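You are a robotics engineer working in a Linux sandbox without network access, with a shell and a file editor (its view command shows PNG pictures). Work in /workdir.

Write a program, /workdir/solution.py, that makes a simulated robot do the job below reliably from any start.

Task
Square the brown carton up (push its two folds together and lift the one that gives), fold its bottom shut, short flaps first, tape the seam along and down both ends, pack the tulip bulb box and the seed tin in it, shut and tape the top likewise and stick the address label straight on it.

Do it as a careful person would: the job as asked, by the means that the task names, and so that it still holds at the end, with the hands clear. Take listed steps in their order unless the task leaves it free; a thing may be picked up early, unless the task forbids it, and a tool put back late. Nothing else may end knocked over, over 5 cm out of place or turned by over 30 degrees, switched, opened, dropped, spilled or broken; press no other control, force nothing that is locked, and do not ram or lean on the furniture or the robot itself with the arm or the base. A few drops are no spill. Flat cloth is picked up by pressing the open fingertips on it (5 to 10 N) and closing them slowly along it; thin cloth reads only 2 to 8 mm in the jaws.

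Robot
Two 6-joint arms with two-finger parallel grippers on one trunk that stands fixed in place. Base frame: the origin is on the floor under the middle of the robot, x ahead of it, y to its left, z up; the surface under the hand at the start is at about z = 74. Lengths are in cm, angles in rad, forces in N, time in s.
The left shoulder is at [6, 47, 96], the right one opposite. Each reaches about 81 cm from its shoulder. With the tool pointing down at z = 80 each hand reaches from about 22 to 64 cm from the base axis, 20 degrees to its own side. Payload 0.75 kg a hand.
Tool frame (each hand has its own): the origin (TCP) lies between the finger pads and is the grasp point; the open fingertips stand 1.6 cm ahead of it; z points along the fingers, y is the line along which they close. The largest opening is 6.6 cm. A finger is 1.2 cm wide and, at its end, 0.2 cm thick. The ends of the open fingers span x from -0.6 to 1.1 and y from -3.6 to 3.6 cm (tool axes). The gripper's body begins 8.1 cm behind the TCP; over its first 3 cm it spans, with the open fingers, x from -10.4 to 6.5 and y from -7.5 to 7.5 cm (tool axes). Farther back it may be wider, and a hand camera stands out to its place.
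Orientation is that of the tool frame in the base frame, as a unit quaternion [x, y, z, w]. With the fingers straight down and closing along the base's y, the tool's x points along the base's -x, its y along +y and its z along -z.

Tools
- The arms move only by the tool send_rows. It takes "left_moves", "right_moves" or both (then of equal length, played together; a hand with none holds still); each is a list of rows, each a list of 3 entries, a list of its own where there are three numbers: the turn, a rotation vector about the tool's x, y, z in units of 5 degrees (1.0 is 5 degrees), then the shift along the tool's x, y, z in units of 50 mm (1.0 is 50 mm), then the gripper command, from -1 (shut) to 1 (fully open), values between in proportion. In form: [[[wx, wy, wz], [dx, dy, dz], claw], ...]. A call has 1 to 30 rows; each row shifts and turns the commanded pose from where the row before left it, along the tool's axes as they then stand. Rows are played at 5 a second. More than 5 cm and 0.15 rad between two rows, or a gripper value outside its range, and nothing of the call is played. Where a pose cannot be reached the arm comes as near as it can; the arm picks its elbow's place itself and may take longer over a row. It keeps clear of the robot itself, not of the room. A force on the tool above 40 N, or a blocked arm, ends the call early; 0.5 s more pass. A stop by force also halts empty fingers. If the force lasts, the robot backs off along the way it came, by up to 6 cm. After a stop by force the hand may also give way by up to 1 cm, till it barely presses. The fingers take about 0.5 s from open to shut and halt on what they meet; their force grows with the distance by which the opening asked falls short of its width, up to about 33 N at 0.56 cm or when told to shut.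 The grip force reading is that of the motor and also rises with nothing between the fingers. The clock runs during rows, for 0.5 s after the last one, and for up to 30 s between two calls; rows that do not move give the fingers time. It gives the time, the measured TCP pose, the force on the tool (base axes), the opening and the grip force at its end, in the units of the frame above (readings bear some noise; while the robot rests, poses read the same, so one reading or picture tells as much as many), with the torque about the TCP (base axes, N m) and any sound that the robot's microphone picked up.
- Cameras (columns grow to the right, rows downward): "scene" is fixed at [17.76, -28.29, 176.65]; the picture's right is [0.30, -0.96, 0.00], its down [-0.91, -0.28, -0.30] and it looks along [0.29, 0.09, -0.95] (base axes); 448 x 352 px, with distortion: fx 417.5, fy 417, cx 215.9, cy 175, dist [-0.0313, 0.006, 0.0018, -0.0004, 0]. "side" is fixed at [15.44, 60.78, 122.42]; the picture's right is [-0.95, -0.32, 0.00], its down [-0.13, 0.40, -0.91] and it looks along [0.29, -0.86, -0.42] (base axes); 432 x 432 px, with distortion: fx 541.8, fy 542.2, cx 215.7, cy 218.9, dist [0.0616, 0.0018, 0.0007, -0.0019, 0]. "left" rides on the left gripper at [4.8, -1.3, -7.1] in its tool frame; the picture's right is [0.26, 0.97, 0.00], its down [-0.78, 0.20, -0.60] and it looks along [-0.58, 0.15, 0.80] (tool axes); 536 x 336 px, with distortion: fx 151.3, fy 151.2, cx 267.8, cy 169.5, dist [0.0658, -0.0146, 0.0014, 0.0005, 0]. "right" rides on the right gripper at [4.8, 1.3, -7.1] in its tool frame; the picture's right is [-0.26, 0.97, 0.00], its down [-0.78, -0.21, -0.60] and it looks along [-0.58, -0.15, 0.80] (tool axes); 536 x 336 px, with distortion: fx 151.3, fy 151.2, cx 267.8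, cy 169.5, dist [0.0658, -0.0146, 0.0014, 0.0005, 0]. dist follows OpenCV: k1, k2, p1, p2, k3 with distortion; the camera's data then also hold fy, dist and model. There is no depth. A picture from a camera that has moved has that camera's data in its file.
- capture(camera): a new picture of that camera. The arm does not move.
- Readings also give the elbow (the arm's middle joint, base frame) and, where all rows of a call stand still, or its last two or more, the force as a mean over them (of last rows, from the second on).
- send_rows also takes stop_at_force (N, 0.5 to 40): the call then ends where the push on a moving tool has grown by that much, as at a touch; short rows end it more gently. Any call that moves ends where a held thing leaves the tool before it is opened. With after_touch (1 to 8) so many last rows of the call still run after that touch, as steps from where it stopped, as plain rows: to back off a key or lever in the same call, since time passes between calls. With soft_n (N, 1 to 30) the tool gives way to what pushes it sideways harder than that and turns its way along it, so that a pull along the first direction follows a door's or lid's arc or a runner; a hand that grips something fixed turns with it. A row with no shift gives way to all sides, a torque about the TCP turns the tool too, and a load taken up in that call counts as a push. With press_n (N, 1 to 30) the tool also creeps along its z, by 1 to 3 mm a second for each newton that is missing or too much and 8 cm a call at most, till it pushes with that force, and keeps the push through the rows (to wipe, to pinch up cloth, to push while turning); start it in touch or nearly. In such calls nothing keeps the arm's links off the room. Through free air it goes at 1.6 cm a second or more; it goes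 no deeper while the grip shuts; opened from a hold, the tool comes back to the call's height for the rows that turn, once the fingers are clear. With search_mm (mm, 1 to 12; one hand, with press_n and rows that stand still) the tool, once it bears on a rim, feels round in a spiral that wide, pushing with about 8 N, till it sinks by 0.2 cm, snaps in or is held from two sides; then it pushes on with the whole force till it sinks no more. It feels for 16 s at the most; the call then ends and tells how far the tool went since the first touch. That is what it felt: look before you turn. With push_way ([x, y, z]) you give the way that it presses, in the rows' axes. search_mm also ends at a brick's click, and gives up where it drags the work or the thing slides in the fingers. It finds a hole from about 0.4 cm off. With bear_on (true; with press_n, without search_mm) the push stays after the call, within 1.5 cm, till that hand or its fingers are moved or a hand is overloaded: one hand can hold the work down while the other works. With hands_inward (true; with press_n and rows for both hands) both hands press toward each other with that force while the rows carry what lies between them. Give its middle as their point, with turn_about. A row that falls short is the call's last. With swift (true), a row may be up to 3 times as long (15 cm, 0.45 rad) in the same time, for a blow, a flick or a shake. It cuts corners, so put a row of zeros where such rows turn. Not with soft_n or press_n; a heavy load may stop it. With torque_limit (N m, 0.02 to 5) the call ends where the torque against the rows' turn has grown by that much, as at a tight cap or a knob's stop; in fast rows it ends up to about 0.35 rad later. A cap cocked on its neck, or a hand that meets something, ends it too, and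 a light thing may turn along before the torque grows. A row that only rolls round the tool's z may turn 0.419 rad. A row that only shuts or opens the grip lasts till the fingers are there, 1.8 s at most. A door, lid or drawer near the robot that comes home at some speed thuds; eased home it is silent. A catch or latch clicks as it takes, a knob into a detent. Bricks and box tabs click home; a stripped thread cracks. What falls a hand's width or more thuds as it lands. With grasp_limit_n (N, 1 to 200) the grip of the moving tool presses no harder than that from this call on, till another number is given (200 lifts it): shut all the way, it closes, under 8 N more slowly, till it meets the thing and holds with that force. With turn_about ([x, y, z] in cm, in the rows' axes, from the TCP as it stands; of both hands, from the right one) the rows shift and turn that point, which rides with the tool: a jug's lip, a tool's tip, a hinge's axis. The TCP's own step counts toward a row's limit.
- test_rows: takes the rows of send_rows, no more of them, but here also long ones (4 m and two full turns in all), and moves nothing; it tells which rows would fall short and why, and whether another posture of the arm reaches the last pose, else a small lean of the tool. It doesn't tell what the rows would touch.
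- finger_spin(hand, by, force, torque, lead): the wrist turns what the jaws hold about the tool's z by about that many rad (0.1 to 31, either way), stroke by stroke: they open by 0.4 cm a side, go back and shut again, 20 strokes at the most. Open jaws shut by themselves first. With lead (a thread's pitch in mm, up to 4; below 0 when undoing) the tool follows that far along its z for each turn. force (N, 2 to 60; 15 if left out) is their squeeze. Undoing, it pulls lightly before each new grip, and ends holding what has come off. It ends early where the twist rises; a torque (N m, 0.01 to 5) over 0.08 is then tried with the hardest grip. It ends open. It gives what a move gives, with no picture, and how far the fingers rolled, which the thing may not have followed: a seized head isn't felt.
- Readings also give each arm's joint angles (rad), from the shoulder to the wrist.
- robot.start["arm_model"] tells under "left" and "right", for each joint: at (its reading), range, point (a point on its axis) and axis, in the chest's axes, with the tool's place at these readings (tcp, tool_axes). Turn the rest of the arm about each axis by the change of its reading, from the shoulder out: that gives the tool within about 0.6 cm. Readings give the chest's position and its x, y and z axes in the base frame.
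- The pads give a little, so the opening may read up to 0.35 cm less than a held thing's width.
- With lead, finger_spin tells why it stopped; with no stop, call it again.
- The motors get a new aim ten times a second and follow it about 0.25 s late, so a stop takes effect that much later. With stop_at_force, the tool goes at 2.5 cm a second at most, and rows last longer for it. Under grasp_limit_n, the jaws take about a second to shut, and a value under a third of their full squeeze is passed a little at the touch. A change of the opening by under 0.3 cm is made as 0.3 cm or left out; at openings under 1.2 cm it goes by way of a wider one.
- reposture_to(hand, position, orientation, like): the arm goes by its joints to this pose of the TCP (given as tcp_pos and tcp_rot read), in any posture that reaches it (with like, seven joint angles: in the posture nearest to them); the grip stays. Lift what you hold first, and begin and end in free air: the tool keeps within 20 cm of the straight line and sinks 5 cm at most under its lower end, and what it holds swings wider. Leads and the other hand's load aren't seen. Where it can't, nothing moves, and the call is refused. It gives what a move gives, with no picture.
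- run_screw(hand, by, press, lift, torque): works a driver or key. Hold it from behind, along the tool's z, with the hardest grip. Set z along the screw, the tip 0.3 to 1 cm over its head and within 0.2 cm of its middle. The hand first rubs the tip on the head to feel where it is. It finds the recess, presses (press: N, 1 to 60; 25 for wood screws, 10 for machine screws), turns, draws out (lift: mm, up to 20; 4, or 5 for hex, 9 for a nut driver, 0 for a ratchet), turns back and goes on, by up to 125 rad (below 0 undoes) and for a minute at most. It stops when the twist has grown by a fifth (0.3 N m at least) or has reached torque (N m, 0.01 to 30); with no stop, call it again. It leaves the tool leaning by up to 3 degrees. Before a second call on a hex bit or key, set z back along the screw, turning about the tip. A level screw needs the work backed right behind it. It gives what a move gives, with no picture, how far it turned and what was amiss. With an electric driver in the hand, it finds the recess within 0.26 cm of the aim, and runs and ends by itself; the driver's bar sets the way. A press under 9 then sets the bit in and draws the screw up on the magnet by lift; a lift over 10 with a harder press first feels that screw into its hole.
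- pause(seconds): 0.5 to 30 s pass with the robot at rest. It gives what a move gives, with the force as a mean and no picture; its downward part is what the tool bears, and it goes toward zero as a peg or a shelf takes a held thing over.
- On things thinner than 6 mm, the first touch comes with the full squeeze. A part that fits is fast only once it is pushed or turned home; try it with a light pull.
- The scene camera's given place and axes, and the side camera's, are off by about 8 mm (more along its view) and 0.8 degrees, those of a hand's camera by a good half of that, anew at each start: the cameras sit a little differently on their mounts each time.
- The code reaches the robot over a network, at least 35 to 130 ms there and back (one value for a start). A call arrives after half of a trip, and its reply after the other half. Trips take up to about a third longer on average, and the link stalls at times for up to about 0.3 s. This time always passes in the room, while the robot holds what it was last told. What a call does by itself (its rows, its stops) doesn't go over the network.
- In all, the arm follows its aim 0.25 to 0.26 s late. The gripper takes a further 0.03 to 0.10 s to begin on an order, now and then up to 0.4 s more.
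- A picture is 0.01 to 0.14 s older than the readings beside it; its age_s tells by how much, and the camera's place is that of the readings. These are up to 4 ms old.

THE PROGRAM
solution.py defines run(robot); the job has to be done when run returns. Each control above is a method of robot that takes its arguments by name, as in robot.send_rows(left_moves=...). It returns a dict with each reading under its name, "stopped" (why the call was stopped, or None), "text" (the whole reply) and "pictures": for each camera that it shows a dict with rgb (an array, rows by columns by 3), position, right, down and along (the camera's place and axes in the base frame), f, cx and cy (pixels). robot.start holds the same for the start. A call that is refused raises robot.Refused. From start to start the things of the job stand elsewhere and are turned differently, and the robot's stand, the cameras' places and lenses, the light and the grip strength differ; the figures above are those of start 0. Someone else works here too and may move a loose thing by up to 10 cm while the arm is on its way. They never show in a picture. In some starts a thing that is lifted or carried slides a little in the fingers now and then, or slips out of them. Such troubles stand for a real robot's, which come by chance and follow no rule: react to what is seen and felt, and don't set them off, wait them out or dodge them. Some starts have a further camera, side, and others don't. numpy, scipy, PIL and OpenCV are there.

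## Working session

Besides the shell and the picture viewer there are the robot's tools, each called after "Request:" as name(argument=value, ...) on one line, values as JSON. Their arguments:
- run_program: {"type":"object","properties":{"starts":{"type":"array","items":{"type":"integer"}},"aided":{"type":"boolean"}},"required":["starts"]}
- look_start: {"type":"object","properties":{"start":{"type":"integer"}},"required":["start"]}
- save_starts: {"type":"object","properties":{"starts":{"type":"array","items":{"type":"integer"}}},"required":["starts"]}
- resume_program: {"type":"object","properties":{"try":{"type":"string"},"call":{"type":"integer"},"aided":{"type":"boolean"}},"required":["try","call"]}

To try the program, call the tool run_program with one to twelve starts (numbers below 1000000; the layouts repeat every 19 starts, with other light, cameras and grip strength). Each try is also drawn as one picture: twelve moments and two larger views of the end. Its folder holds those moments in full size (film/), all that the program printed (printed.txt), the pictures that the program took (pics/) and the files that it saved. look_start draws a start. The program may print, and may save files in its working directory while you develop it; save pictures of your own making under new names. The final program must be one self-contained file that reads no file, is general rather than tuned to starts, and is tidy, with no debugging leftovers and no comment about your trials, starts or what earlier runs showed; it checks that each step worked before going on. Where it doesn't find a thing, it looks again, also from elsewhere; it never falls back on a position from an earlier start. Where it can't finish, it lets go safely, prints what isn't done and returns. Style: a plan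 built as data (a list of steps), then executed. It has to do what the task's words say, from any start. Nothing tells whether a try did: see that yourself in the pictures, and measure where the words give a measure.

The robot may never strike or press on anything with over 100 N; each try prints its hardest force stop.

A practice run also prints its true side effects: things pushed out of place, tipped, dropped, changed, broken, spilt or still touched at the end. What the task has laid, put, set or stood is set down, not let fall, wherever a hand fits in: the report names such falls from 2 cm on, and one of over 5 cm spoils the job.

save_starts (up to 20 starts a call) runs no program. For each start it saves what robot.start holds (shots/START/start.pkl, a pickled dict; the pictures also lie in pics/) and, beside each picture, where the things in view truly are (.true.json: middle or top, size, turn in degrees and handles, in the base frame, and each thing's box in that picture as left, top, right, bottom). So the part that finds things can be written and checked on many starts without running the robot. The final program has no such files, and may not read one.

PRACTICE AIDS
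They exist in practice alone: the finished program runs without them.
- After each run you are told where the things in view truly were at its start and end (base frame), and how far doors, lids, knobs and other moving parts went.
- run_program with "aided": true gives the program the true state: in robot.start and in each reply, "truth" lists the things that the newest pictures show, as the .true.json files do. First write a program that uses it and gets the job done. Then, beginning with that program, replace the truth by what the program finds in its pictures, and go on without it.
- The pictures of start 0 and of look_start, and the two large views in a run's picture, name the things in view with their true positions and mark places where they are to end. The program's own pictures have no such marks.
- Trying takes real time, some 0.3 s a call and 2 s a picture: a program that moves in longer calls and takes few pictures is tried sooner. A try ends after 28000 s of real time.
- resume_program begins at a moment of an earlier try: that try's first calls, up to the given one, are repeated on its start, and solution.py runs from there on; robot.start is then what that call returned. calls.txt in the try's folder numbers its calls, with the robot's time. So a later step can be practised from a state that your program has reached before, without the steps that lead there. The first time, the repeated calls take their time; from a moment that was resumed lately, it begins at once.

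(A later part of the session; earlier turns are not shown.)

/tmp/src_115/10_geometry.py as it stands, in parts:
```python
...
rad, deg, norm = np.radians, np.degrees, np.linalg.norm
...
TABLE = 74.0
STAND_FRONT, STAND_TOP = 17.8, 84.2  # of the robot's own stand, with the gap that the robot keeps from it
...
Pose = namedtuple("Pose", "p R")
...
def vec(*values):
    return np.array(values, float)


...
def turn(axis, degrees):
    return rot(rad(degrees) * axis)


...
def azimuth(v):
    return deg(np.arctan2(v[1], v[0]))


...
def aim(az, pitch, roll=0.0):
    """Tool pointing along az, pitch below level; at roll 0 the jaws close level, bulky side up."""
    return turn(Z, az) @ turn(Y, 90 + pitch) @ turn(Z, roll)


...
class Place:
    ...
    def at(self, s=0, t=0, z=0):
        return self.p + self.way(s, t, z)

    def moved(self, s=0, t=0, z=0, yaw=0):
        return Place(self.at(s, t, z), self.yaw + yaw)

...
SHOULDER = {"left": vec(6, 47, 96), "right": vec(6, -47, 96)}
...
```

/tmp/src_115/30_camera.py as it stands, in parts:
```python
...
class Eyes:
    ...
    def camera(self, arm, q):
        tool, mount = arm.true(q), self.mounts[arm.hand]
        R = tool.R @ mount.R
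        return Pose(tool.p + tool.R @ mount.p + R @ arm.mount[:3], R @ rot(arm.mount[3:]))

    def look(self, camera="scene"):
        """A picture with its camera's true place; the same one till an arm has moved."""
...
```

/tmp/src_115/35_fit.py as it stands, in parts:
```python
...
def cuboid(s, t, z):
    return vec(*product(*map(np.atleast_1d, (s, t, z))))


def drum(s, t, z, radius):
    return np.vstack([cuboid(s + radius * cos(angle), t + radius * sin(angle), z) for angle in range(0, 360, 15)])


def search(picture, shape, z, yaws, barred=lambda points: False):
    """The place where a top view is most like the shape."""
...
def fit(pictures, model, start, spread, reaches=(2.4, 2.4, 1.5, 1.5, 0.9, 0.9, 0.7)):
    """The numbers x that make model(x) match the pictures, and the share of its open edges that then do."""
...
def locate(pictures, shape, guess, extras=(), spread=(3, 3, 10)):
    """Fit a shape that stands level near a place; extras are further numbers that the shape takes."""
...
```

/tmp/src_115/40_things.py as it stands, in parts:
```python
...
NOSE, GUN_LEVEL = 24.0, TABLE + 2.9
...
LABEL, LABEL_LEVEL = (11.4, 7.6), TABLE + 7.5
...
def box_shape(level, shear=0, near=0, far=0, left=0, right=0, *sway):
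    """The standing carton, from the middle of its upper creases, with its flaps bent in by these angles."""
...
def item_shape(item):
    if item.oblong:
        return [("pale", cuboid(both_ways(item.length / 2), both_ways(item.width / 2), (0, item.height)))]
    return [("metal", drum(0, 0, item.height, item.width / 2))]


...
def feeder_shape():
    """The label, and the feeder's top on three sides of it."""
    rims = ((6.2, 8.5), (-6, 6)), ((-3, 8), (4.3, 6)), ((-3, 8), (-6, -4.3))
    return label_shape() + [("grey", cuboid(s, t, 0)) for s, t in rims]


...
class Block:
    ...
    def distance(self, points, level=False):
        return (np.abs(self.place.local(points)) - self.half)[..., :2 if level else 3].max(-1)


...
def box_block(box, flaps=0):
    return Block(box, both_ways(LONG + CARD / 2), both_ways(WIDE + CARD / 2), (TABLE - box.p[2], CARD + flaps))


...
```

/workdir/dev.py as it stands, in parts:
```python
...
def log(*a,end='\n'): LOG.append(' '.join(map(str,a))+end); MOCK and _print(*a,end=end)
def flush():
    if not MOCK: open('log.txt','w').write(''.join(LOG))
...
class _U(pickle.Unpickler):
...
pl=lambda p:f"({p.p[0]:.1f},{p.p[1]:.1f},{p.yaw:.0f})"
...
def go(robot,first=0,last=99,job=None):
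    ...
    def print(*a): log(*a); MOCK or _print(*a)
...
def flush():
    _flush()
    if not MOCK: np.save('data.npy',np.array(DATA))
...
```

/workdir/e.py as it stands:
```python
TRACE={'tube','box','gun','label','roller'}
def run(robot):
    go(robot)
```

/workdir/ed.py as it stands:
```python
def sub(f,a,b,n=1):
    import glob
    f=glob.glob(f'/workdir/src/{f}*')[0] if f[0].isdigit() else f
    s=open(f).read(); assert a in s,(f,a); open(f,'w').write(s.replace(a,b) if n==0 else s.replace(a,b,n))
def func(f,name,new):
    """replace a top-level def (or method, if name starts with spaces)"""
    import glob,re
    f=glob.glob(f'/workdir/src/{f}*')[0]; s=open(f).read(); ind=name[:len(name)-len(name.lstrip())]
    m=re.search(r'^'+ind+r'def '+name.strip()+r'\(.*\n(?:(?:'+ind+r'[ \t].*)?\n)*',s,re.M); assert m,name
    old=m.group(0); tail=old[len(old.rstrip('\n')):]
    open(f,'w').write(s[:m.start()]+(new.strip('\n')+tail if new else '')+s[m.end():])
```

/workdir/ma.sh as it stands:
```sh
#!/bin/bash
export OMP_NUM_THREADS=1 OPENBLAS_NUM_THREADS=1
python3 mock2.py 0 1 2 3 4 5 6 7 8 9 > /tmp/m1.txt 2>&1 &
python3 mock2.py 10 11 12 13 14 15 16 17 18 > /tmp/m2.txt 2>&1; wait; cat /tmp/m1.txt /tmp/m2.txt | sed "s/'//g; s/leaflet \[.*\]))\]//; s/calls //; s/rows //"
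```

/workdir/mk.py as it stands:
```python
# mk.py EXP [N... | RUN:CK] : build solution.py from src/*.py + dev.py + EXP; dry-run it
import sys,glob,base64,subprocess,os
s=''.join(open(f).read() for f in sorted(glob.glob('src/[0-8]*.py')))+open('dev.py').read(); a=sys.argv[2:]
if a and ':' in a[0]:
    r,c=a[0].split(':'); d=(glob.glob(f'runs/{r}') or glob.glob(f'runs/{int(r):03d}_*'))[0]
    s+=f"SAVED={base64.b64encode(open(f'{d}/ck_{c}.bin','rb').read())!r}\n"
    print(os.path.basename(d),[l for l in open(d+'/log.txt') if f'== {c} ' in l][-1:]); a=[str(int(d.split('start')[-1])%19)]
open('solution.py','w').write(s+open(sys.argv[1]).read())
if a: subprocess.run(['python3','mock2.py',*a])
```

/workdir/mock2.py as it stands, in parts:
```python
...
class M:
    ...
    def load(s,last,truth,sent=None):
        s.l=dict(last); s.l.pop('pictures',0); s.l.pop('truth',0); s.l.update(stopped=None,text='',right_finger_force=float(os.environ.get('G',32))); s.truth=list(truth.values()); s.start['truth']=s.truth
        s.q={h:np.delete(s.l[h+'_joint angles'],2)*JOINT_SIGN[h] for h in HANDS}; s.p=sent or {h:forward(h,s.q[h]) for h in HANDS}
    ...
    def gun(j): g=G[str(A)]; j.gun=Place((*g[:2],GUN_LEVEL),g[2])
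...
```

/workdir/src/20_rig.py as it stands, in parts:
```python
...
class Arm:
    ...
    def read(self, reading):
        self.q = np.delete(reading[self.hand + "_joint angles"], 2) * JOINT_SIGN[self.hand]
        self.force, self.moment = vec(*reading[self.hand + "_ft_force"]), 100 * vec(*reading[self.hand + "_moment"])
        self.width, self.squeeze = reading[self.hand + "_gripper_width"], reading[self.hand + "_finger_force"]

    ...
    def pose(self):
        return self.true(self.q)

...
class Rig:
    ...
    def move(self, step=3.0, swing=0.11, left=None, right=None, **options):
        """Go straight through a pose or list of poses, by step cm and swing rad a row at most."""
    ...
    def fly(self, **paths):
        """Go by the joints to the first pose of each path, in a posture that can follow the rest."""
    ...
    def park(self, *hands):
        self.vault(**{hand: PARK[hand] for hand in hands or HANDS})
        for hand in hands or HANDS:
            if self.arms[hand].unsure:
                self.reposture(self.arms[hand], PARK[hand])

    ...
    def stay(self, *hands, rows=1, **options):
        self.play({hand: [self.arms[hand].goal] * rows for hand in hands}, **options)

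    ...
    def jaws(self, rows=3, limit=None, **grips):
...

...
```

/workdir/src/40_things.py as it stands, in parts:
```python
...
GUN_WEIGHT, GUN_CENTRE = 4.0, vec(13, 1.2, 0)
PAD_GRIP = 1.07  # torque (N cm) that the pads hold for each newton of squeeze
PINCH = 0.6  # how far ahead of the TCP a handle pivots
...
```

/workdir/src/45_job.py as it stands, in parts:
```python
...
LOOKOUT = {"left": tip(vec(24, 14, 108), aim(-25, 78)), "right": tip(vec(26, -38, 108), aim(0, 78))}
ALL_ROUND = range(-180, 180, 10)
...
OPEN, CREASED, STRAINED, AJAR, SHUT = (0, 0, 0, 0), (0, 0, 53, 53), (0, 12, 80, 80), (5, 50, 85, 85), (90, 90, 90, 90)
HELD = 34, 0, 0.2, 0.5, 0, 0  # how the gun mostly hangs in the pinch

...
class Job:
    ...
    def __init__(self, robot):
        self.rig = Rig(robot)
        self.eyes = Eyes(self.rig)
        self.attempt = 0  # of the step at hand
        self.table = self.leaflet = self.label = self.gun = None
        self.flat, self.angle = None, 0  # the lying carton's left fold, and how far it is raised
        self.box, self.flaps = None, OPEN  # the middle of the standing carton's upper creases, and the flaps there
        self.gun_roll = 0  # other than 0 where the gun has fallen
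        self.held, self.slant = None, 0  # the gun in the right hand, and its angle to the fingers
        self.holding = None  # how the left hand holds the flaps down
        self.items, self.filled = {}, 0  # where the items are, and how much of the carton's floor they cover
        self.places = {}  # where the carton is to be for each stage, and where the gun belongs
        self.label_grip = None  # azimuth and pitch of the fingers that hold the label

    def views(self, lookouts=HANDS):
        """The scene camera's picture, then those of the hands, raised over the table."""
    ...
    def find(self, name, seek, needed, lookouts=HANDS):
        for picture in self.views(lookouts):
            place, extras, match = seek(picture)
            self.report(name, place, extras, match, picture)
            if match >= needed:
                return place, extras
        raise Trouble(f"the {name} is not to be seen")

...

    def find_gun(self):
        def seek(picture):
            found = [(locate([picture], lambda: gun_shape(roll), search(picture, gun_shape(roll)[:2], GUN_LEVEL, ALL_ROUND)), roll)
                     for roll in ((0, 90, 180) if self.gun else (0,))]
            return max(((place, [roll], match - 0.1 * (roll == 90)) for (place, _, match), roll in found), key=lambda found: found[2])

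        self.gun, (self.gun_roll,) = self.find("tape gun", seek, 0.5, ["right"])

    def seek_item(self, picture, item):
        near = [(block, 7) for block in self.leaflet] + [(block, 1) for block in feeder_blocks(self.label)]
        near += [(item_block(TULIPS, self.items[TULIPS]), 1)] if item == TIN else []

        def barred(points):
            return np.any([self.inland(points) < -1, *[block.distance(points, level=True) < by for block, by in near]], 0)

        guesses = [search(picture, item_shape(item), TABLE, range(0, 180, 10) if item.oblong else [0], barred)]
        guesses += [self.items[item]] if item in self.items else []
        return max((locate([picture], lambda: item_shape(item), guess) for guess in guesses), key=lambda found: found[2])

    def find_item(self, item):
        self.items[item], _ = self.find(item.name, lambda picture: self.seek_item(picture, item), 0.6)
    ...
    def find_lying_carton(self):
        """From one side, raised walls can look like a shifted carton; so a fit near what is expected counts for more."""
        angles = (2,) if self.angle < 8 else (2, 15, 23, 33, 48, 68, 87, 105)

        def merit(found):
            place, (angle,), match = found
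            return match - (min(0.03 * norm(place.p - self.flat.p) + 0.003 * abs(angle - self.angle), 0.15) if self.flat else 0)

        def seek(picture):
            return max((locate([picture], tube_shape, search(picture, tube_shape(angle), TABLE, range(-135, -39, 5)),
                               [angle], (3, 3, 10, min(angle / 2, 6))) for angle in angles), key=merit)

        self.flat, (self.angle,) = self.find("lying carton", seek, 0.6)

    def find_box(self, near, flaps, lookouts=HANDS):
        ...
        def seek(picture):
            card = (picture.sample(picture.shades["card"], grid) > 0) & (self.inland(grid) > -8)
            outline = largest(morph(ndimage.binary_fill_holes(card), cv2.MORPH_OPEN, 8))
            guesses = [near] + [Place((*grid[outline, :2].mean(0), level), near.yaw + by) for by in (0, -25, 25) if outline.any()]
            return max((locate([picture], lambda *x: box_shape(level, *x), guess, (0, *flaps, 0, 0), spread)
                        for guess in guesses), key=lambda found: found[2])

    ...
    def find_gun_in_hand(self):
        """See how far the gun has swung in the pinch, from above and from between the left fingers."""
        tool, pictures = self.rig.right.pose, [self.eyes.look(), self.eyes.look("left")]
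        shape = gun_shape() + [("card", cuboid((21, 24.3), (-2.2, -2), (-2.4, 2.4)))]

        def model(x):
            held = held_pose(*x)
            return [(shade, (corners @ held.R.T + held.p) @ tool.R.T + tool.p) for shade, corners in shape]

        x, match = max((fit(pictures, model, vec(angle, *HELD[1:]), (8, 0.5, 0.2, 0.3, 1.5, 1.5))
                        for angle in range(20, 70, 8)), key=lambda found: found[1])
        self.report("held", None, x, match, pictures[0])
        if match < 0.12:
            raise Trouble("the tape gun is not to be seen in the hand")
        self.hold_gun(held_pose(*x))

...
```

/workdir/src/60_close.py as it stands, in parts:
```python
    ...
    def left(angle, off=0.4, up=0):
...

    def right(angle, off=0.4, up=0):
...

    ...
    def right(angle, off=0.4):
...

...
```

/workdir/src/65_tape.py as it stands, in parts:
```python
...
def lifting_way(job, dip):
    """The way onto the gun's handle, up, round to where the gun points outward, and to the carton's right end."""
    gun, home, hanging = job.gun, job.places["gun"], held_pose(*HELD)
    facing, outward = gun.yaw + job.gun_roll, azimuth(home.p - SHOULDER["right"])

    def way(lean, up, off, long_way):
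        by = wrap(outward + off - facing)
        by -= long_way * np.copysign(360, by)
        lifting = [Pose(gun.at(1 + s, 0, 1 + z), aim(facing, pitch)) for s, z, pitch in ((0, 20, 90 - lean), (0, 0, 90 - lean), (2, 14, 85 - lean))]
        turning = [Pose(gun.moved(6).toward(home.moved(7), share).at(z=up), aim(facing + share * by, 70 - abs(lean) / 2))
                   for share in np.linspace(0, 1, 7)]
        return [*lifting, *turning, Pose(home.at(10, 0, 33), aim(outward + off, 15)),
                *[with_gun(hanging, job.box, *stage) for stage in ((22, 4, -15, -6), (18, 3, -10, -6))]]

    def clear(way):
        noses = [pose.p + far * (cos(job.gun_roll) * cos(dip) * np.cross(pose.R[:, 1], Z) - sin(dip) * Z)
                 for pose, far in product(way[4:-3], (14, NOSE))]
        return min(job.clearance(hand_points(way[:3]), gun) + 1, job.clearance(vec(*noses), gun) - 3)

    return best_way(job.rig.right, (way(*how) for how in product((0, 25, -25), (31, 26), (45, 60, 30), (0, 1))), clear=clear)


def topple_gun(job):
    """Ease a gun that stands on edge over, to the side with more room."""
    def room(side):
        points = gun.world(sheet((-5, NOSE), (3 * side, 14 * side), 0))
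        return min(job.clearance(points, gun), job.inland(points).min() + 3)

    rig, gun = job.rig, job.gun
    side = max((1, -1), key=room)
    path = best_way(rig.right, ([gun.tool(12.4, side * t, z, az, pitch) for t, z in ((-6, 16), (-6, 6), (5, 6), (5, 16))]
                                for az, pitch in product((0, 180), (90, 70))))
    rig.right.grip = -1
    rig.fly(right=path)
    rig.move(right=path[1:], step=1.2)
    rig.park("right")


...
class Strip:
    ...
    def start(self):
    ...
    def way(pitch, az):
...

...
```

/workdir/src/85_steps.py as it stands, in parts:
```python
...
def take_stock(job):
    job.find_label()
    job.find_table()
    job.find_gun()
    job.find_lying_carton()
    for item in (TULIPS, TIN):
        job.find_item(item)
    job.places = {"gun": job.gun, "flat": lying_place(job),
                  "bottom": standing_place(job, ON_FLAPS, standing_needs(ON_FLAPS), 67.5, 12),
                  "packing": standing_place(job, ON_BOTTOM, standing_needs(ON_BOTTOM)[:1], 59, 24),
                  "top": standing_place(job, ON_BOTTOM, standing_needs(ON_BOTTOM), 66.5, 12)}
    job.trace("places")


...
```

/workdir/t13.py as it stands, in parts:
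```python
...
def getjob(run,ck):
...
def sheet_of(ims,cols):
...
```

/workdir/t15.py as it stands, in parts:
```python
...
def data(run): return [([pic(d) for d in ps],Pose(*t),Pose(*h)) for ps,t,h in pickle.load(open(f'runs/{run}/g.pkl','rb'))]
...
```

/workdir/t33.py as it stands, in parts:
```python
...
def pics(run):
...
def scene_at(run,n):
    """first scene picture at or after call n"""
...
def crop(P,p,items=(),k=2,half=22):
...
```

View /workdir/v/a.png

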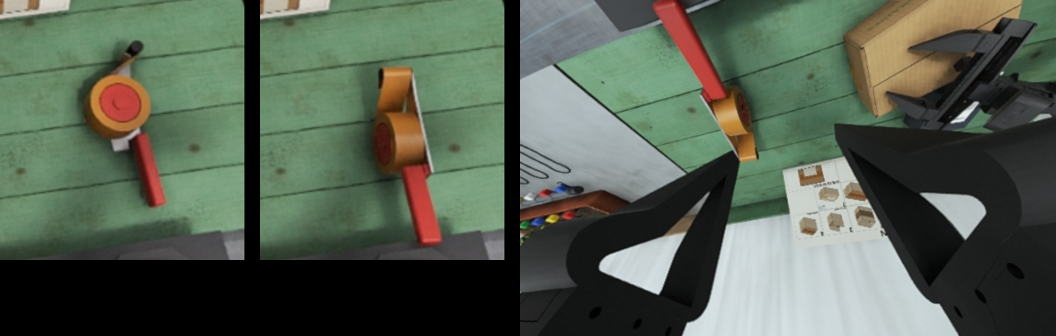

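```bash
cd /workdir && python3 - <<'E'
import glob,re,json
print({k:[round(x) for x in v] for k,v in json.load(open('guns.json')).items() if int(k)<19})
n=0; seen=set()
for f in sorted(glob.glob('runs/1[01]*_start*/log.txt')):
    L=open(f).read().split('\n'); step=''; lastgun=''
    for i,l in enumerate(L):
        if l.startswith('## '): step=l.split()[1]
        if 'see tape gun' in l: lastgun=' '.join(l.split()[3:5])
        if l.startswith('Trouble') and 'held thing left' in l:
            nxt=[x for x in L[i:i+14] if 'see tape gun' in x or 'see tulip' in x or 'see seed' in x or 'see lying' in x]
            print(f.split('/')[1],step,re.search(r'row \d+',l).group(0),lastgun if step in('11','21','12','22','13','23') else '', '->',' '.join(nxt[0].split()[1:7]) if nxt else '')
E
```

```text
{'0': [40, -61, -7], '1': [40, -63, 10], '2': [30, -53, -2], '3': [34, -54, 17], '4': [39, -52, 25], '5': [34, -60, 11], '6': [28, -56, -5], '7': [28, -53, 31], '8': [27, -57, 0], '9': [39, -55, 4], '10': [34, -51, 10], '11': [30, -68, 10], '12': [34, -60, 18], '13': [29, -64, 13], '14': [34, -71, 38], '15': [34, -48, -8], '16': [40, -58, 10], '17': [29, -56, 10], '18': [38, -52, 10]}
100_start12 10 row 5  -> tape gun (35.4,-62.5,14) m=0.72 #279
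100_start3 10 row 4  -> tape gun (37.1,-56.0,19) m=0.78 #292
101_start3 11 row 8 (37.0,-55.1,17) m=0.78 -> tape gun (46.0,-50.0,81) m=0.83 #347
101_start6 3 row 5  -> seed tin (25.0,14.3,-0) m=1.00 #92 err
101_start6 10 row 1  -> tape gun (24.9,-40.8,-20) m=0.14 #364
101_start6 10 row 8  -> tape gun (39.1,-52.4,-42) m=0.24 #390
107_start39 13 row 5 (39.7,-63.1,8) [1] -> tape gun (23.0,-33.3,-55) [1] m=0.90 #405
111_start47 11 row 7 (39.0,-58.2,6) [1] -> tape gun (38.2,-62.8,14) [1] m=0.74 #270
111_start48 23 row 10 (31.9,-53.3,12) [1] -> tape gun (28.3,-45.4,-15) [-1] m=0.23 #697
111_start50 2 row 5  -> tulip bulb box (26.1,6.2,113) m=1.00 #77
112_start48 3 row 5  -> seed tin (35.6,22.3,-0) m=1.00 #100 err
112_start54 2 row 9  -> tulip bulb box (48.7,5.9,100) m=0.93 #77
113_start54 2 row 5  -> tulip bulb box (45.8,0.4,89) m=0.93 #77
115_start36 11 row 7 (29.9,-56.6,13) [0] -> tape gun (28.0,-57.3,6) [0] m=0.75 #353
115_start36 16 row 7  -> seed tin (26.2,26.0,-0) m=1.00 #504 err
115_start50 13 row 7 (35.6,-61.9,18) [0] -> tape gun (24.3,-47.1,-29) [0] m=0.77 #371
115_start59 22 row 1 (31.3,-55.1,-1) [0] -> tape gun (34.4,-57.8,22) [180] m=0.49 #689
115_start59 21 row 14 (34.0,-57.2,20) [180] -> tape gun (37.0,-69.3,61) [0] m=0.82 #705
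115_start63 2 row 5  -> tulip bulb box (29.2,3.8,-3) m=1.00 #77
115_start65 21 row 10 (28.9,-56.3,-1) [0] -> tape gun (25.1,-35.4,-31) [180] m=0.66 #573
116_start78 16 row 5  -> seed tin (41.0,13.4,-0) m=1.00 #518 err
116_start78 21 row 11 (30.5,-53.9,-1) [0] -> tape gun (23.4,-54.6,-1) [0] m=0.42 #654
```

```bash
cd /workdir && cat t44.py; sed -n 1,30p t7.py; grep -n "def look" -A22 src/30_camera.py; grep -n "class Place" -A48 src/10_geometry.py; grep -n "def aim" -A8 src/10_geometry.py; grep -n "def turn" -A4 src/10_geometry.py
```

```text
from t33 import *
def test(run,n):
    P=scene_at(run,n); P.covered=True; out=[]
    for roll in (0,90,180):
        p,_,m=locate([P],lambda:gun_shape(roll),search(P,gun_shape(roll)[:2],GUN_LEVEL,ALL_ROUND)); out.append((m,roll,p))
    print(run,n,[f"{r}:{pl(p)} {m:.2f}" for m,r,p in out]); return P,out
P,out=test('111_start48',697)
sheet_of([crop(P,vec(38,-47,77),[put(p,gun_shape(r))],k=3,half=18) for m,r,p in out],4)
for run in sorted(glob.glob('runs/111_*')+glob.glob('runs/107_start39')):
    run=run[5:]
    for n in re.findall(r'see tape gun.*#(\d+)',open(f'runs/{run}/log.txt').read())[1:4 if run[-2:] in('47','39') else 2]: test(run,int(n))
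from lay3 import *
from PIL import Image,ImageDraw
import time
def draw(P,items,k=2):
    im=Image.fromarray(P.rgb).resize((P.rgb.shape[1]*k,P.rgb.shape[0]*k),Image.BICUBIC); d=ImageDraw.Draw(im)
    for parts in items:
        for _,c in parts:
            w,_=rim(P,c)
            for u in P.pixel(w@c): d.point(tuple((u+0.5)*k),fill=(0,255,255))
    return im
put=lambda pl,sh:[(s,pl.world(c)) for s,c in sh]
if __name__=='__main__':
  for n in range(19):
    s,T,L=layout(n); P=Picture(s['pictures']['scene']); t0=time.time(); out=[]
    def rep(k,pl,m,tp,ty,per): out.append(f"{k} {m:.2f} {(pl.p-tp)[:2].round(1)} {wrap(pl.yaw-ty,per):.0f}")
    pl,x,m=locate([P],tube_shape,search(P,tube_shape(2),TABLE,range(-140,-39,5)),(2,),(3,3,10,0.5)); rep('flat',pl,m,L.p,L.yaw,360)
    sh=label_shape()+[('grey',cuboid((6.2,8.5),(-6,6),0)),('grey',cuboid((-3,8),(4.3,6),0)),('grey',cuboid((-3,8),(-6,-4.3),0))]
    lb,x,m=locate([P],label_shape,search(P,sh,LABEL_LEVEL,range(-180,180,10))); t=T['address label']; rep('lab',lb,m,vec(*t['centre']),t['yaw']+90,360); av=[Block(lb,(-7,9),(-7,7),(-9,1))]
    for it in (TULIPS,TIN):
        pl,x,m=locate([P],lambda:item_shape(it),search(P,item_shape(it),TABLE,range(0,180,10) if it.oblong else [0],av)); t=T[it.name]; rep(it.name[:3],pl,m,vec(*t['centre']),t['yaw'] if it.oblong else pl.yaw,180); av.append(Block(pl,(-8,8),(-4,4),(0,7)))
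    pl,x,m=locate([P],gun_shape,search(P,gun_shape()[:2],GUN_LEVEL,range(-180,180,10)))
    if 'red tape gun' in T: t=T['red tape gun']; rep('gun',pl,m,vec(*t['handles'][0]),t['yaw'],360)
    else: out.append(f'gun {m:.2f} yaw {pl.yaw:.0f}')
    print(n,' | '.join(out))
  print(time.time()-t0)
203:    def look(self, camera="scene"):
204-        """A picture with its camera's true place; the same one till an arm has moved."""
205-        moves, picture = self.latest.get(camera, (None, None))
206-        if moves == self.rig.moves:
207-            return picture
208-        picture = self.capture(camera)
209-        self.latest[camera] = self.rig.moves, picture
210-        if camera == "scene":
211-            picture.nudge(self.scene_error)
212-            picture.covered = not all(arm.parked for arm in self.rig.arms.values())
213-        else:
214-            picture.p, picture.R = self.camera(self.rig.arms[camera], self.joints(camera, picture))
215-        return picture
216-
217-    def survey(self, hand):
218-        """Find the hand camera's place, as the scene camera has it, in many postures."""
219-        scene, shots = self.capture("scene"), []
220-        for q in SURVEY[hand]:
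221-            self.rig.swing(**{hand: vec(*q)})
222-            self.rig.stay(hand, rows=2)
223-            picture = self.capture(hand)
224-            shots.append((picture, self.joints(hand, picture)))
225-        self.rig.swing(**{hand: PARK[hand]})
119:class Place:
120-    """A level frame: s runs along its yaw, t to the left of that, z up."""
121-
122-    def __init__(self, p, yaw):
123-        self.p, self.yaw, self.R = vec(*p), yaw, turn(Z, yaw)
124-
125-    def way(self, s=0, t=0, z=0):
126-        return self.R @ vec(s, t, z)
127-
128-    def at(self, s=0, t=0, z=0):
129-        return self.p + self.way(s, t, z)
130-
131-    def moved(self, s=0, t=0, z=0, yaw=0):
132-        return Place(self.at(s, t, z), self.yaw + yaw)
133-
134-    def toward(self, other, share):
135-        return Place(self.p + share * (other.p - self.p), self.yaw + share * wrap(other.yaw - self.yaw))
136-
137-    def local(self, points):
138-        return (points - self.p) @ self.R
139-
140-    def world(self, points):
141-        return points @ self.R.T + self.p
142-
143-    def pose(self, pose):
144-        return Pose(self.world(pose.p), self.R @ pose.R)
145-
146-    def tool(self, s, t, z, az, pitch, roll=0):
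147-        """The TCP pose with the fingertips at a point of this frame, aimed in this frame."""
148-        return tip(self.at(s, t, z), aim(self.yaw + az, pitch, roll))
149-
150-
151-# ---------------------------------------------------------------- kinematics
152-
153-SHOULDER = {"left": vec(6, 47, 96), "right": vec(6, -47, 96)}
154-JOINT_SIGN = {"left": vec(-1, 1, 1, -1, 1, -1), "right": np.ones(6)}
155-JOINT_LOW = vec(-3.054, -1.815, 0.35, -3.054, -1.832, -3.054)
156-JOINT_HIGH = vec(3.054, 1.221, 3.106, 3.054, 2.199, 3.054)
157-UPPER_ARM, FOREARM, HAND = vec(5.955, 0, 30), 30.0, 20.0
158-STIFFNESS = vec(80, 320, 320, 60, 200, 11)  # N m / rad
159-FRICTION = rad(vec(0.1, 0.75, 0.55, 0.2, 0.25, 0.2))  # how far a joint rests short of its aim
160-SAG = rad(vec(0, 0.9, 0.5, 0, 0, 0))
161-
162-
163-def chain(hand, q):
164-    """The tool's pose and each joint's point and axis."""
165-    p, R, joints = SHOULDER[hand], np.eye(3), []
166-    links = (0 * X, UPPER_ARM, FOREARM * X, 0 * X, 0 * X, HAND * X)
167-    for axis, angle, link in zip((Z, Y, Y, X, Y, X), q - vec(0, 0, np.pi / 2, 0, 0, 0), links):
86:def aim(az, pitch, roll=0.0):
87-    """Tool pointing along az, pitch below level; at roll 0 the jaws close level, bulky side up."""
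88-    return turn(Z, az) @ turn(Y, 90 + pitch) @ turn(Z, roll)
89-
90-
91-def frame(z, x):
92-    z = unit(z)
93-    x = unit(x - z * (x @ z))
94-    return np.column_stack([x, np.cross(z, x), z])
62:def turn(axis, degrees):
63-    return rot(rad(degrees) * axis)
64-
65-
66-def sin(degrees):
```

```bash
cd /workdir && cat > /tmp/ed2.py <<'E'
from ed import *
func('40','gun_shape','''def gun_rest(roll, dip):
    """How the gun rests over a point of the table, rolled about its handle and with its nose dipping."""
    R = turn(Y, dip) @ turn(X, roll)
    return Pose(-(GUN_BODY @ R.T)[:, 2].min() * Z, R)


def gun_shape(pose=Pose(0 * Z, np.eye(3))):
    """The gun's handle and roll, and what else shows from above: the hub, the side plate or, on edge, the tape."""
    plate = vec((5, -1.4, -2.8), (24.1, -3.9, -2.8), (24.2, -3, -2.8), (16, 4.3, -2.8), (5, 4.3, -2.8))
    tape = np.vstack([cuboid(s, t, (-2.4, 2.4)) for s, t in ((14, -2), (24.3, -2.2), (24.5, -3.5))])
    side = round(pose.R[2, 2])
    parts = [("red", cuboid((-6, 5.5 + side / 2), (-1.2, 1.2), (-1.7, 1.7))), ("card", drum(12.4, 2.5, (-2.4, 2.4), 5.5)),
             {1: ("red", drum(12.4, 2.5, 2.5, 3.8)), 0: ("card", tape), -1: ("pale", plate)}[side]]
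    return [(shade, corners @ pose.R.T + pose.p) for shade, corners in parts]
''')
sub('40','PAD_GRIP = 1.07','''GUN_BODY = np.vstack([drum(12.4, 2.5, (-2.9, 2.7), 5.5), cuboid((-6, 0, 6), (-1.2, 1.2), (-1.7, 1.7)),
                      cuboid((22, 24.7), (-4.5, -2), (-2.9, 0, 2.7))])
PAD_GRIP = 1.07''')
E
PYTHONPATH=. python3 /tmp/ed2.py; cat > t44.py <<'E'
from t33 import *
RESTS = (0,0), (180,0), (90,-7), (-90,27), (-90,10), (-90,-20), (0,15), (180,15)
def hand_at(run,n,hand):
    j=getjob(run,1); c,f=[(c,f) for c,f in pics(run) if c>=n and hand in f][0]; P=load(f[:-4]); D=np.load(f'runs/{run}/data.npy'); D=D[(D[:,1]<c)&(D[:,2]==(hand=='right'))]
    P.p,P.R=j.eyes.camera(j.rig.arms[hand],D[-1,3:9]); return P
ims=[]
def test(run,n,two=True):
    P=scene_at(run,n); P.covered=True; Ps=[P]+([hand_at(run,n+1,'right')] if two else []); out=[]; t0=time.time()
    for rest in RESTS:
        sh=lambda *x:gun_shape(gun_rest(*x))
        p,x,m=max((locate(Ps,sh,search(Q,sh(*rest),TABLE,ALL_ROUND),rest,(3,3,10,3,5)) for Q in Ps),key=lambda f:f[2]); out.append((m,x,p))
    out.sort(key=lambda o:-o[0]); m,x,p=out[0]
    print(run,n,[f"{x.round()}:{pl(p)} {m:.2f}" for m,x,p in out[:3]],round(time.time()-t0))
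    for Q in Ps: ims.append(crop(Q,p.at(9,0,4),[put(p,sh(*x))],k=3,half=19))
if __name__=='__main__':
  for a in (('116_start78',654),('111_start48',697),('115_start59',689),('115_start65',573,0),('116_start78',641,0)): test(*a)
  sheet_of(ims,4)
E
python3 mk.py e.py; head -5 lay3.py; python3 t44.py
```

```text
from core import *
import pickle,json
def layout(n):
    s=pickle.load(open(f'shots/{n}/start.pkl','rb')); T={}
    import glob
116_start78 654 ['[-90. -10.]:(22.5,-53.1,3) 0.60', '[-87.  14.]:(23.8,-51.1,-7) 0.57', '[-88.  11.]:(23.8,-51.3,-6) 0.55'] 4
111_start48 697 ['[-89. -21.]:(28.3,-45.7,-15) 0.84', '[-88.  -3.]:(28.4,-45.3,-17) 0.72', '[ 89. -10.]:(28.4,-45.8,-14) 0.68'] 4
115_start59 689 ['[174.  -1.]:(34.6,-57.8,22) 0.62', '[174.  -2.]:(34.7,-58.1,23) 0.60', '[95. -7.]:(34.9,-58.9,26) 0.37'] 4
115_start65 573 ['[175.  -1.]:(25.1,-35.6,-31) 0.78', '[175.   1.]:(25.0,-35.3,-32) 0.76', '[-91. -17.]:(18.6,-9.9,25) 0.46'] 2
116_start78 641 ['[-1.  1.]:(30.5,-54.0,-0) 0.67', '[-3.  7.]:(30.0,-53.0,-3) 0.67', '[-89. -18.]:(15.7,-9.2,19) 0.56'] 2
```

View /workdir/v/a.png

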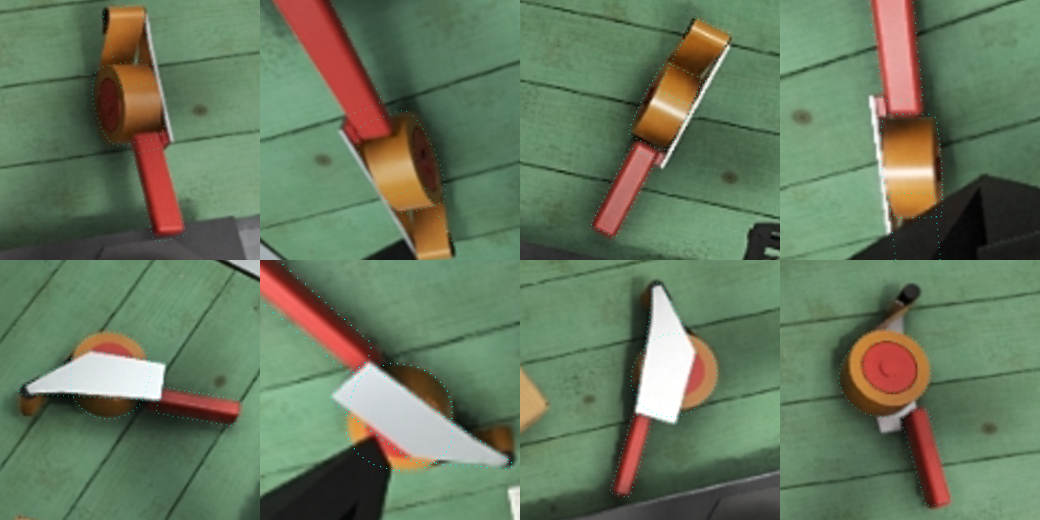

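```bash
cd /workdir && cat > /tmp/ed3.py <<'E'
from ed import *
func('45','    views','''    def look_out(self, hand):
        """A picture from a hand that is raised over the table."""
        self.rig.arms[hand].grip = 1
        self.rig.fly(**{hand: LOOKOUT[hand]})
        self.rig.stay(hand, rows=2)
        picture = self.eyes.look(hand)
        self.rig.park(hand)
        return picture
''')
sub('45',"for picture in self.views(lookouts):","for picture in chained([self.eyes.look()], map(self.look_out, lookouts)):")
func('45','    find_gun','''    def find_gun(self):
        """One view is enough for a gun that lies where it belongs; it takes two to tell how a fallen one rests."""
        def shape(*rest):
            return gun_shape(gun_rest(*rest))

        def fitted(views, rests, give):
            return best_fit(locate(views, shape, search(view, shape(*rest)[:2], TABLE, ALL_ROUND, self.at_box), rest, (3, 3, 10, give, give))
                            for view, rest in product(views, rests))

        def seek(picture):
            pictures.append(picture)
            place, rest, match = fitted([picture], GUN_RESTS[:1], 0.01)
            if not home or match > 0.55 and norm(place.p - home.p) < 4:
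                return place, rest, match
            return fitted(pictures, GUN_RESTS, 4) if len(pictures) > 1 else (place, rest, 0)

        pictures, home = [], self.places and self.places["gun"].moved(z=TABLE - GUN_LEVEL)
        place, (roll, dip) = self.find("tape gun", seek, 0.5, ["right"])
        self.gun, self.gun_roll = place.moved(*gun_rest(roll, dip).p), 90 * round(abs(roll) / 90)
''')
func('45','    find_label','''    def at_box(self, points):
        return box_block(self.box).distance(points, level=True) < 2 if self.box else False

    def find_label(self):
        self.label, _ = self.find("label", lambda picture: locate(
            [picture], label_shape, search(picture, feeder_shape(), LABEL_LEVEL, ALL_ROUND, self.at_box)), 0.55)
''')
sub('45',"return max((locate([picture], lambda: item_shape(item), guess) for guess in guesses), key=lambda found: found[2])","return best_fit(locate([picture], lambda: item_shape(item), guess) for guess in guesses)")
sub('45','''return max((locate([picture], lambda *x: box_shape(level, *x), guess, (0, *flaps, 0, 0), spread)
                        for guess in guesses), key=lambda found: found[2])''','''return best_fit(locate([picture], lambda *x: box_shape(level, *x), guess, (0, *flaps, 0, 0), spread) for guess in guesses)''')
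sub('45','''"""From one side, raised walls can look like a shifted carton; so a fit near what is expected counts for more."""
        angles = (2,) if self.angle < 8 else (2, 15, 23, 33, 48, 68, 87, 105)''','''"""From above, raised walls can look like a shifted carton; so they are also seen from the left."""
        angles, aside = ((2,), []) if self.angle < 8 else ((2, 15, 23, 33, 48, 68, 87, 105), [self.look_out("left")])''')
sub('45',"return max((locate([picture], tube_shape,","return max((locate([picture, *aside], tube_shape,")
sub('45',"HELD = 34,","GUN_RESTS = (0, 0), (175, 0), (90, -7), (-90, 27), (-90, 10), (-90, -20), (0, 15), (180, 15)  # its roll and dip\nHELD = 34,")
sub('45',"self.gun_roll = 0  # other than 0 where the gun has fallen","self.gun_roll = 0  # 90 where the gun has fallen on edge, 180 on its other side")
open('src/35_fit.py','a').write('''

def best_fit(fits):
    return max(fits, key=lambda found: found[-1])
''')
sub('45','''x, match = max((fit(pictures, model, vec(angle, *HELD[1:]), (8, 0.5, 0.2, 0.3, 1.5, 1.5))
                        for angle in range(20, 70, 8)), key=lambda found: found[1])''','''x, match = best_fit(fit(pictures, model, vec(angle, *HELD[1:]), (8, 0.5, 0.2, 0.3, 1.5, 1.5)) for angle in range(20, 70, 8))''')
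sub('65',"(2, 14, 85 - lean))]","(2 + ahead, 14, 85 - lean))]")
sub('65',"gun.moved(6).toward","gun.moved(6 + ahead).toward")
sub('65','''azimuth(home.p - SHOULDER["right"])
''','''azimuth(home.p - SHOULDER["right"])
    ahead = np.clip(STAND_FRONT + 12 - gun.at(-6)[0], 0, 4)  # near the stand, the nose is not dragged back
''')
E
PYTHONPATH=. python3 /tmp/ed3.py; sed -n 1,40p src/10_geometry.py
```

```text
"""Pack a carton with two soft arms: square it, shut and tape it, fill it, label it.

Lengths are in cm, forces in N; angles are in degrees wherever a pose is written down.
"""
import re
from collections import namedtuple
from functools import cache, cached_property
from itertools import product

import cv2
import numpy as np
from scipy import ndimage
from scipy.optimize import least_squares
from scipy.spatial import ConvexHull
from scipy.spatial.transform import Rotation

# ---------------------------------------------------------------- geometry

X, Y, Z = np.eye(3)
rad, deg, norm = np.radians, np.degrees, np.linalg.norm
HANDS = ("left", "right")
TABLE = 74.0
STAND_FRONT, STAND_TOP = 17.8, 84.2  # of the robot's own stand, with the gap that the robot keeps from it
FINGERTIP = 1.6  # how far the fingertips stand ahead of the TCP

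Pose = namedtuple("Pose", "p R")


class Trouble(Exception):
    """A step did not work."""


class Stopped(Trouble):
    """The robot ended a move early."""


def expect(condition, complaint):
    if not condition:
        raise Trouble(complaint)
```

```bash
cd /workdir && cat > /tmp/ed4.py <<'E'
from ed import *
sub('45',"for picture in chained([self.eyes.look()], map(self.look_out, lookouts)):\n","for hand in (None, *lookouts):\n            picture = self.look_out(hand) if hand else self.eyes.look()\n")
sub('65',"    rig, gun = job.rig, job.gun\n    side","    rig, gun = job.rig, job.gun.moved(z=GUN_LEVEL - job.gun.p[2])\n    side")
E
PYTHONPATH=. python3 /tmp/ed4.py; grep -n "views(" src/*.py; python3 mk.py e.py; cat core.py | head; cat > t55.py <<'E'
from t44 import *
import types
def fake(run,n):
    j=getjob(run,[int(m.group(1)) for m in re.finditer(r'== (\d+) call (\d+)',open(f'runs/{run}/log.txt').read()) if int(m.group(2))<=n][-1]); j.rig.robot=types.SimpleNamespace(truth={},n=n)
    def look(c='scene'): P=scene_at(run,n); P.covered=True; return P
    j.eyes.look=look; j.look_out=lambda h:hand_at(run,n+1,h); j.report=lambda name,p,x,m,P:print('  ',name,pl(p),np.round(x),round(m,2),end=''); return j
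if __name__=='__main__':
  for a in (('116_start78',654),('111_start48',697),('115_start59',689),('116_start78',641)):
    j=fake(*a); j.find_gun(); print(' ->',j.gun.p.round(1),j.gun_roll)
E
python3 t55.py; grep -h "see tape gun" runs/11[5-6]*/log.txt | grep -o "m=0\.[0-9]" | sort | uniq -c
```

```text
import glob as _g
exec(''.join(open(f).read() for f in sorted(_g.glob('/workdir/src/[0-8]*.py')))+open('/workdir/dev.py').read())
   tape gun (23.4,-54.6,-1) [ 0. -0.] 0   tape gun (22.6,-53.4,5) [-91. -13.] 0.57 -> [ 22.6 -53.4  79.2] 90
   tape gun (28.5,-45.4,-18) [0. 0.] 0   tape gun (28.3,-45.7,-15) [-89. -21.] 0.84 -> [ 28.3 -45.7  77.4] 90
   tape gun (34.8,-58.2,20) [-0. -0.] 0   tape gun (34.6,-58.0,23) [173.  -2.] 0.61 -> [ 34.6 -58.   76.7] 180
   tape gun (30.5,-53.9,-1) [-0.  0.] 0.69 -> [ 30.5 -53.9  76.9] 0
      2 m=0.0
      3 m=0.1
      4 m=0.2
      4 m=0.4
      4 m=0.5
     15 m=0.6
     60 m=0.7
     22 m=0.8
```

```bash
cd /workdir && ./ma.sh | cut -c1-250; grep "== 21" runs/116_start78/log.txt; sed -n '646,655p' runs/116_start78/calls.txt; printf "TRACE={'tube','box','gun','label','roller'}\ndef run(robot):\n    go(robot,21,24)\n" > e2.py; python3 mk.py e2.py 116_start78:21
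```

```text
0 427 3048 14s {7.stand_carton r stand: 0.5, 25.take_label l box: -0.1}
1 444 3186 14s {7.stand_carton r stand: 0.6, 25.take_label l room5: 0.01, 26.stick_label l room5: 0.01}
2 426 3030 14s {25.take_label l box: 0.4}
3 428 3050 14s {7.stand_carton r stand: 0.5}
4 413 2958 14s {7.stand_carton r stand: 0.5, 14.go r gun: 0.4}
5 444 3149 13s {7.stand_carton r stand: 0.5, 25.take_label l box: 0.2, 26.stick_label l room5: 0.0}
6 428 3019 14s {7.stand_carton r stand: 0.3}
7 428 3064 14s {}
8 428 3028 14s {7.stand_carton r stand: 0.5}
9 414 2990 14s {7.stand_carton r stand: 0.7}
10 429 3079 14s {}
11 445 3146 14s {2.carry l feeder: -0.1}
12 427 3011 14s {}
13 430 3056 14s {6.overbend_carton l feeder: 0.2, 10.shift_hold l room1: 0.01, 10.shift_hold l room2: 0.01, 12.shift_hold l room2: 0.01, 12.shift_hold l room1: 0.01, 25.take_label l box: 0.6}
14 428 3084 14s {7.stand_carton r stand: 0.3}
15 426 3111 14s {}
16 397 2987 14s {14.go l stand: 0.6, 14.turn_over l stand: 0.6}
17 428 3015 15s {6.overbend_carton l feeder: 0.1, 14.go l feeder: -0.1, 14.turn_over l feeder: 0.0, 17.shift_carton l feeder: 0.2, 25.take_label l stand: 0.0}
18 430 3119 14s {7.stand_carton r stand: 0.5}
== 21 call 641 t 977
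646 984.6 s send_rows
647 986.5 s send_rows
648 989.7 s send_rows
649 990.5 s send_rows
650 991.6 s send_rows
651 993.1 s send_rows
652 994.7 s send_rows
653 995.5 s reposture_to
654 995.5 s capture
655 998.3 s send_rows
2 calls 51 rows 316 1s {}
116_start78 ['== 21 call 641 t 977\n']
```

Request:
resume_program(try="116_start78", call=653, aided=true)

```text
start 78: the program ran to its end; ended at 1021 s after 23 calls; force stops 4, the hardest at 57 N; side effects: order seed was dropped, not set down; seed tin was let fall 5 cm into its place; picture: runs/117_start78/film.png
truly, at the start (base frame, cm): brown carton middle [38.5, -20.2, 74.2], turned -79.0 degrees; tulip bulb box middle [35.2, -0.4, 77.5], turned 172.0 degrees; brown carton inside top [34.1, -21.0, 81.8], turned -79.0 degrees; seed tin middle [40.1, 13.6, 77.7], turned 23.0 degrees; address label middle [47.0, 0.7, 81.5], turned -97.0 degrees; label feeder middle [49.6, 0.4, 77.7], turned -97.0 degrees; brown carton back wall middle [41.3, -34.9, 75.1], turned to 178.0 degrees (shut 90.0, open 0.0); brown carton back top flap middle [50.0, -33.3, 75.1], turned to 0.0 degrees (shut 90.0, open 0.0); red tape gun middle [39.4, -52.8, 76.9], turned -2.0 degrees; brown carton back bottom flap middle [32.5, -36.6, 75.1], turned to 0.0 degrees (shut 90.0, open 0.0); brown carton right bottom flap middle [33.5, -39.5, 74.4], turned to -0.0 degrees (shut 90.0, open 0.0); brown carton front top flap middle [47.2, -18.6, 74.2], turned to 0.0 degrees (shut 90.0, open 0.0); brown carton left wall middle [38.0, -17.2, 74.8], turned to 2.0 degrees (shut 90.0, open 0.0); brown carton left top flap middle [46.3, -15.7, 74.8], turned to 0.0 degrees (shut 90.0, open 0.0); brown carton left bottom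 flap middle [29.6, -18.8, 74.8], turned to 0.0 degrees (shut 90.0, open 0.0); brown carton front bottom flap middle [29.8, -21.8, 74.2], turned to 0.0 degrees (shut 90.0, open 0.0)
truly, at the end (base frame, cm): brown carton middle [42.1, -21.3, 79.2], turned -75.0 degrees; tulip bulb box middle [35.5, -23.5, 77.9], turned -164.0 degrees; brown carton inside top [34.6, -23.2, 74.8], turned -75.0 degrees; seed tin middle [36.1, -16.4, 77.4], turned -162.0 degrees; address label middle [49.8, 1.7, 81.5], turned -94.0 degrees; red tape gun middle [36.7, -59.1, 76.7], turned 109.0 degrees; brown carton right top flap middle [37.1, -32.5, 87.5], turned to 19.6 degrees (shut 90.0, open 0.0); brown carton back top flap middle [27.3, -25.6, 88.1], turned to -0.2 degrees (shut 90.0, open 0.0); brown carton right wall middle [37.4, -33.8, 79.2], turned to 88.5 degrees (shut 90.0, open 0.0)
truly, parts that move: brown carton back wall turns from 90 (shut) to 0 (open) degrees: 178 at the start, 45 to 178 on the way, 91.5 at the end; brown carton back top flap turns from 90 (shut) to 0 (open) degrees: 0 at the start, -2.6 to 1.5 on the way, -0.2 at the end; brown carton back bottom flap turns from 90 (shut) to 0 (open) degrees: 0 at the start, -11.4 to 90.4 on the way, 90 at the end; brown carton right bottom flap turns from 90 (shut) to 0 (open) degrees: -0 at the start, -0 to 131.4 on the way, 89.7 at the end; brown carton front top flap turns from 90 (shut) to 0 (open) degrees: 0 at the start, -5.6 to 4.3 on the way, -1.1 at the end; brown carton left wall turns from 90 (shut) to 0 (open) degrees: 2 at the start, 2 to 135 on the way, 88.5 at the end; brown carton left top flap turns from 90 (shut) to 0 (open) degrees: 0 at the start, -7.6 to 19.2 on the way, -1.8 at the end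; brown carton left bottom flap turns from 90 (shut) to 0 (open) degrees: 0 at the start, 0 to 97.3 on the way, 89.7 at the end
Trouble with 'take the tape gun again': the standing carton is not to be seen
Trouble with 'take the tape gun again': the standing carton is not to be seen
Trouble with 'take the tape gun again': the standing carton is not to be seen
Trouble with 'take the tape gun again': the standing carton is not to be seen
Trouble with letting go: stopped in row 2 (left hand): the force on the tool passed its limit at 40 N (the readings are from after the stop); the commanded pose is now the measured one
GAVE UP at 21
```

```bash
cd /workdir && cat > e3.py <<'E'
TRACE={'tube','box','gun','label','roller'}
def tip_gun(job,side):
    rig,g=job.rig,job.gun
    def P(z,r,back=0): R=turn(g.way(1),r*side)@aim(g.yaw,90); return Pose(g.at(1,0,z)-back*R[:,2],R)
    path=[P(20,0),P(1,0),P(7,20),P(7,85),P(7,85,7),P(20,60,7)]
    rig.right.grip=1; rig.fly(right=path); rig.move(right=path[1],step=1.5); rig.jaws(rows=5,limit=200,right=-1)
    rig.move(right=path[2:4],step=1,push={'right':2*Z}); rig.right.push=0*Z; rig.jaws(right=1); rig.move(right=path[4:],step=1); rig.park()
def run(robot):
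    job=go(robot); k=int(robot.start['left_tcp_pos'][0]*100)%3
    if k and '== 27' in ''.join(LOG):
        log('## 99 TIP',k)
        try: tip_gun(job,1 if k==1 else -1); go(robot,23,24,job)
        except Exception as e: log('EXP',repr(e))
        flush()
E
python3 mk.py e3.py 0 1 2 3 4 5; python3 -c "
for s in range(79,100): print(s,s%19,end='; ')"
```

```text
0 calls 427 rows 3048 14s {'7.stand_carton r stand': 0.5, '25.take_label l box': -0.1}
1 calls 444 rows 3186 15s {'7.stand_carton r stand': 0.6, '25.take_label l room5': 0.01, '26.stick_label l room5': 0.01}
2 calls 436 rows 3112 15s {'25.take_label l box': 0.4, '26. r gun': -1.2}
3 calls 438 rows 3136 15s {'7.stand_carton r stand': 0.5, '26. r gun': -1.2}
4 calls 413 rows 2958 15s {'7.stand_carton r stand': 0.5, '14.go r gun': 0.4}
5 calls 454 rows 3233 16s {'7.stand_carton r stand': 0.5, '25.take_label l box': 0.2, '26.stick_label l room5': 0.0, '26. r gun': -1.2}
79 3; 80 4; 81 5; 82 6; 83 7; 84 8; 85 9; 86 10; 87 11; 88 12; 89 13; 90 14; 91 15; 92 16; 93 17; 94 18; 95 0; 96 1; 97 2; 98 3; 99 4; 
```

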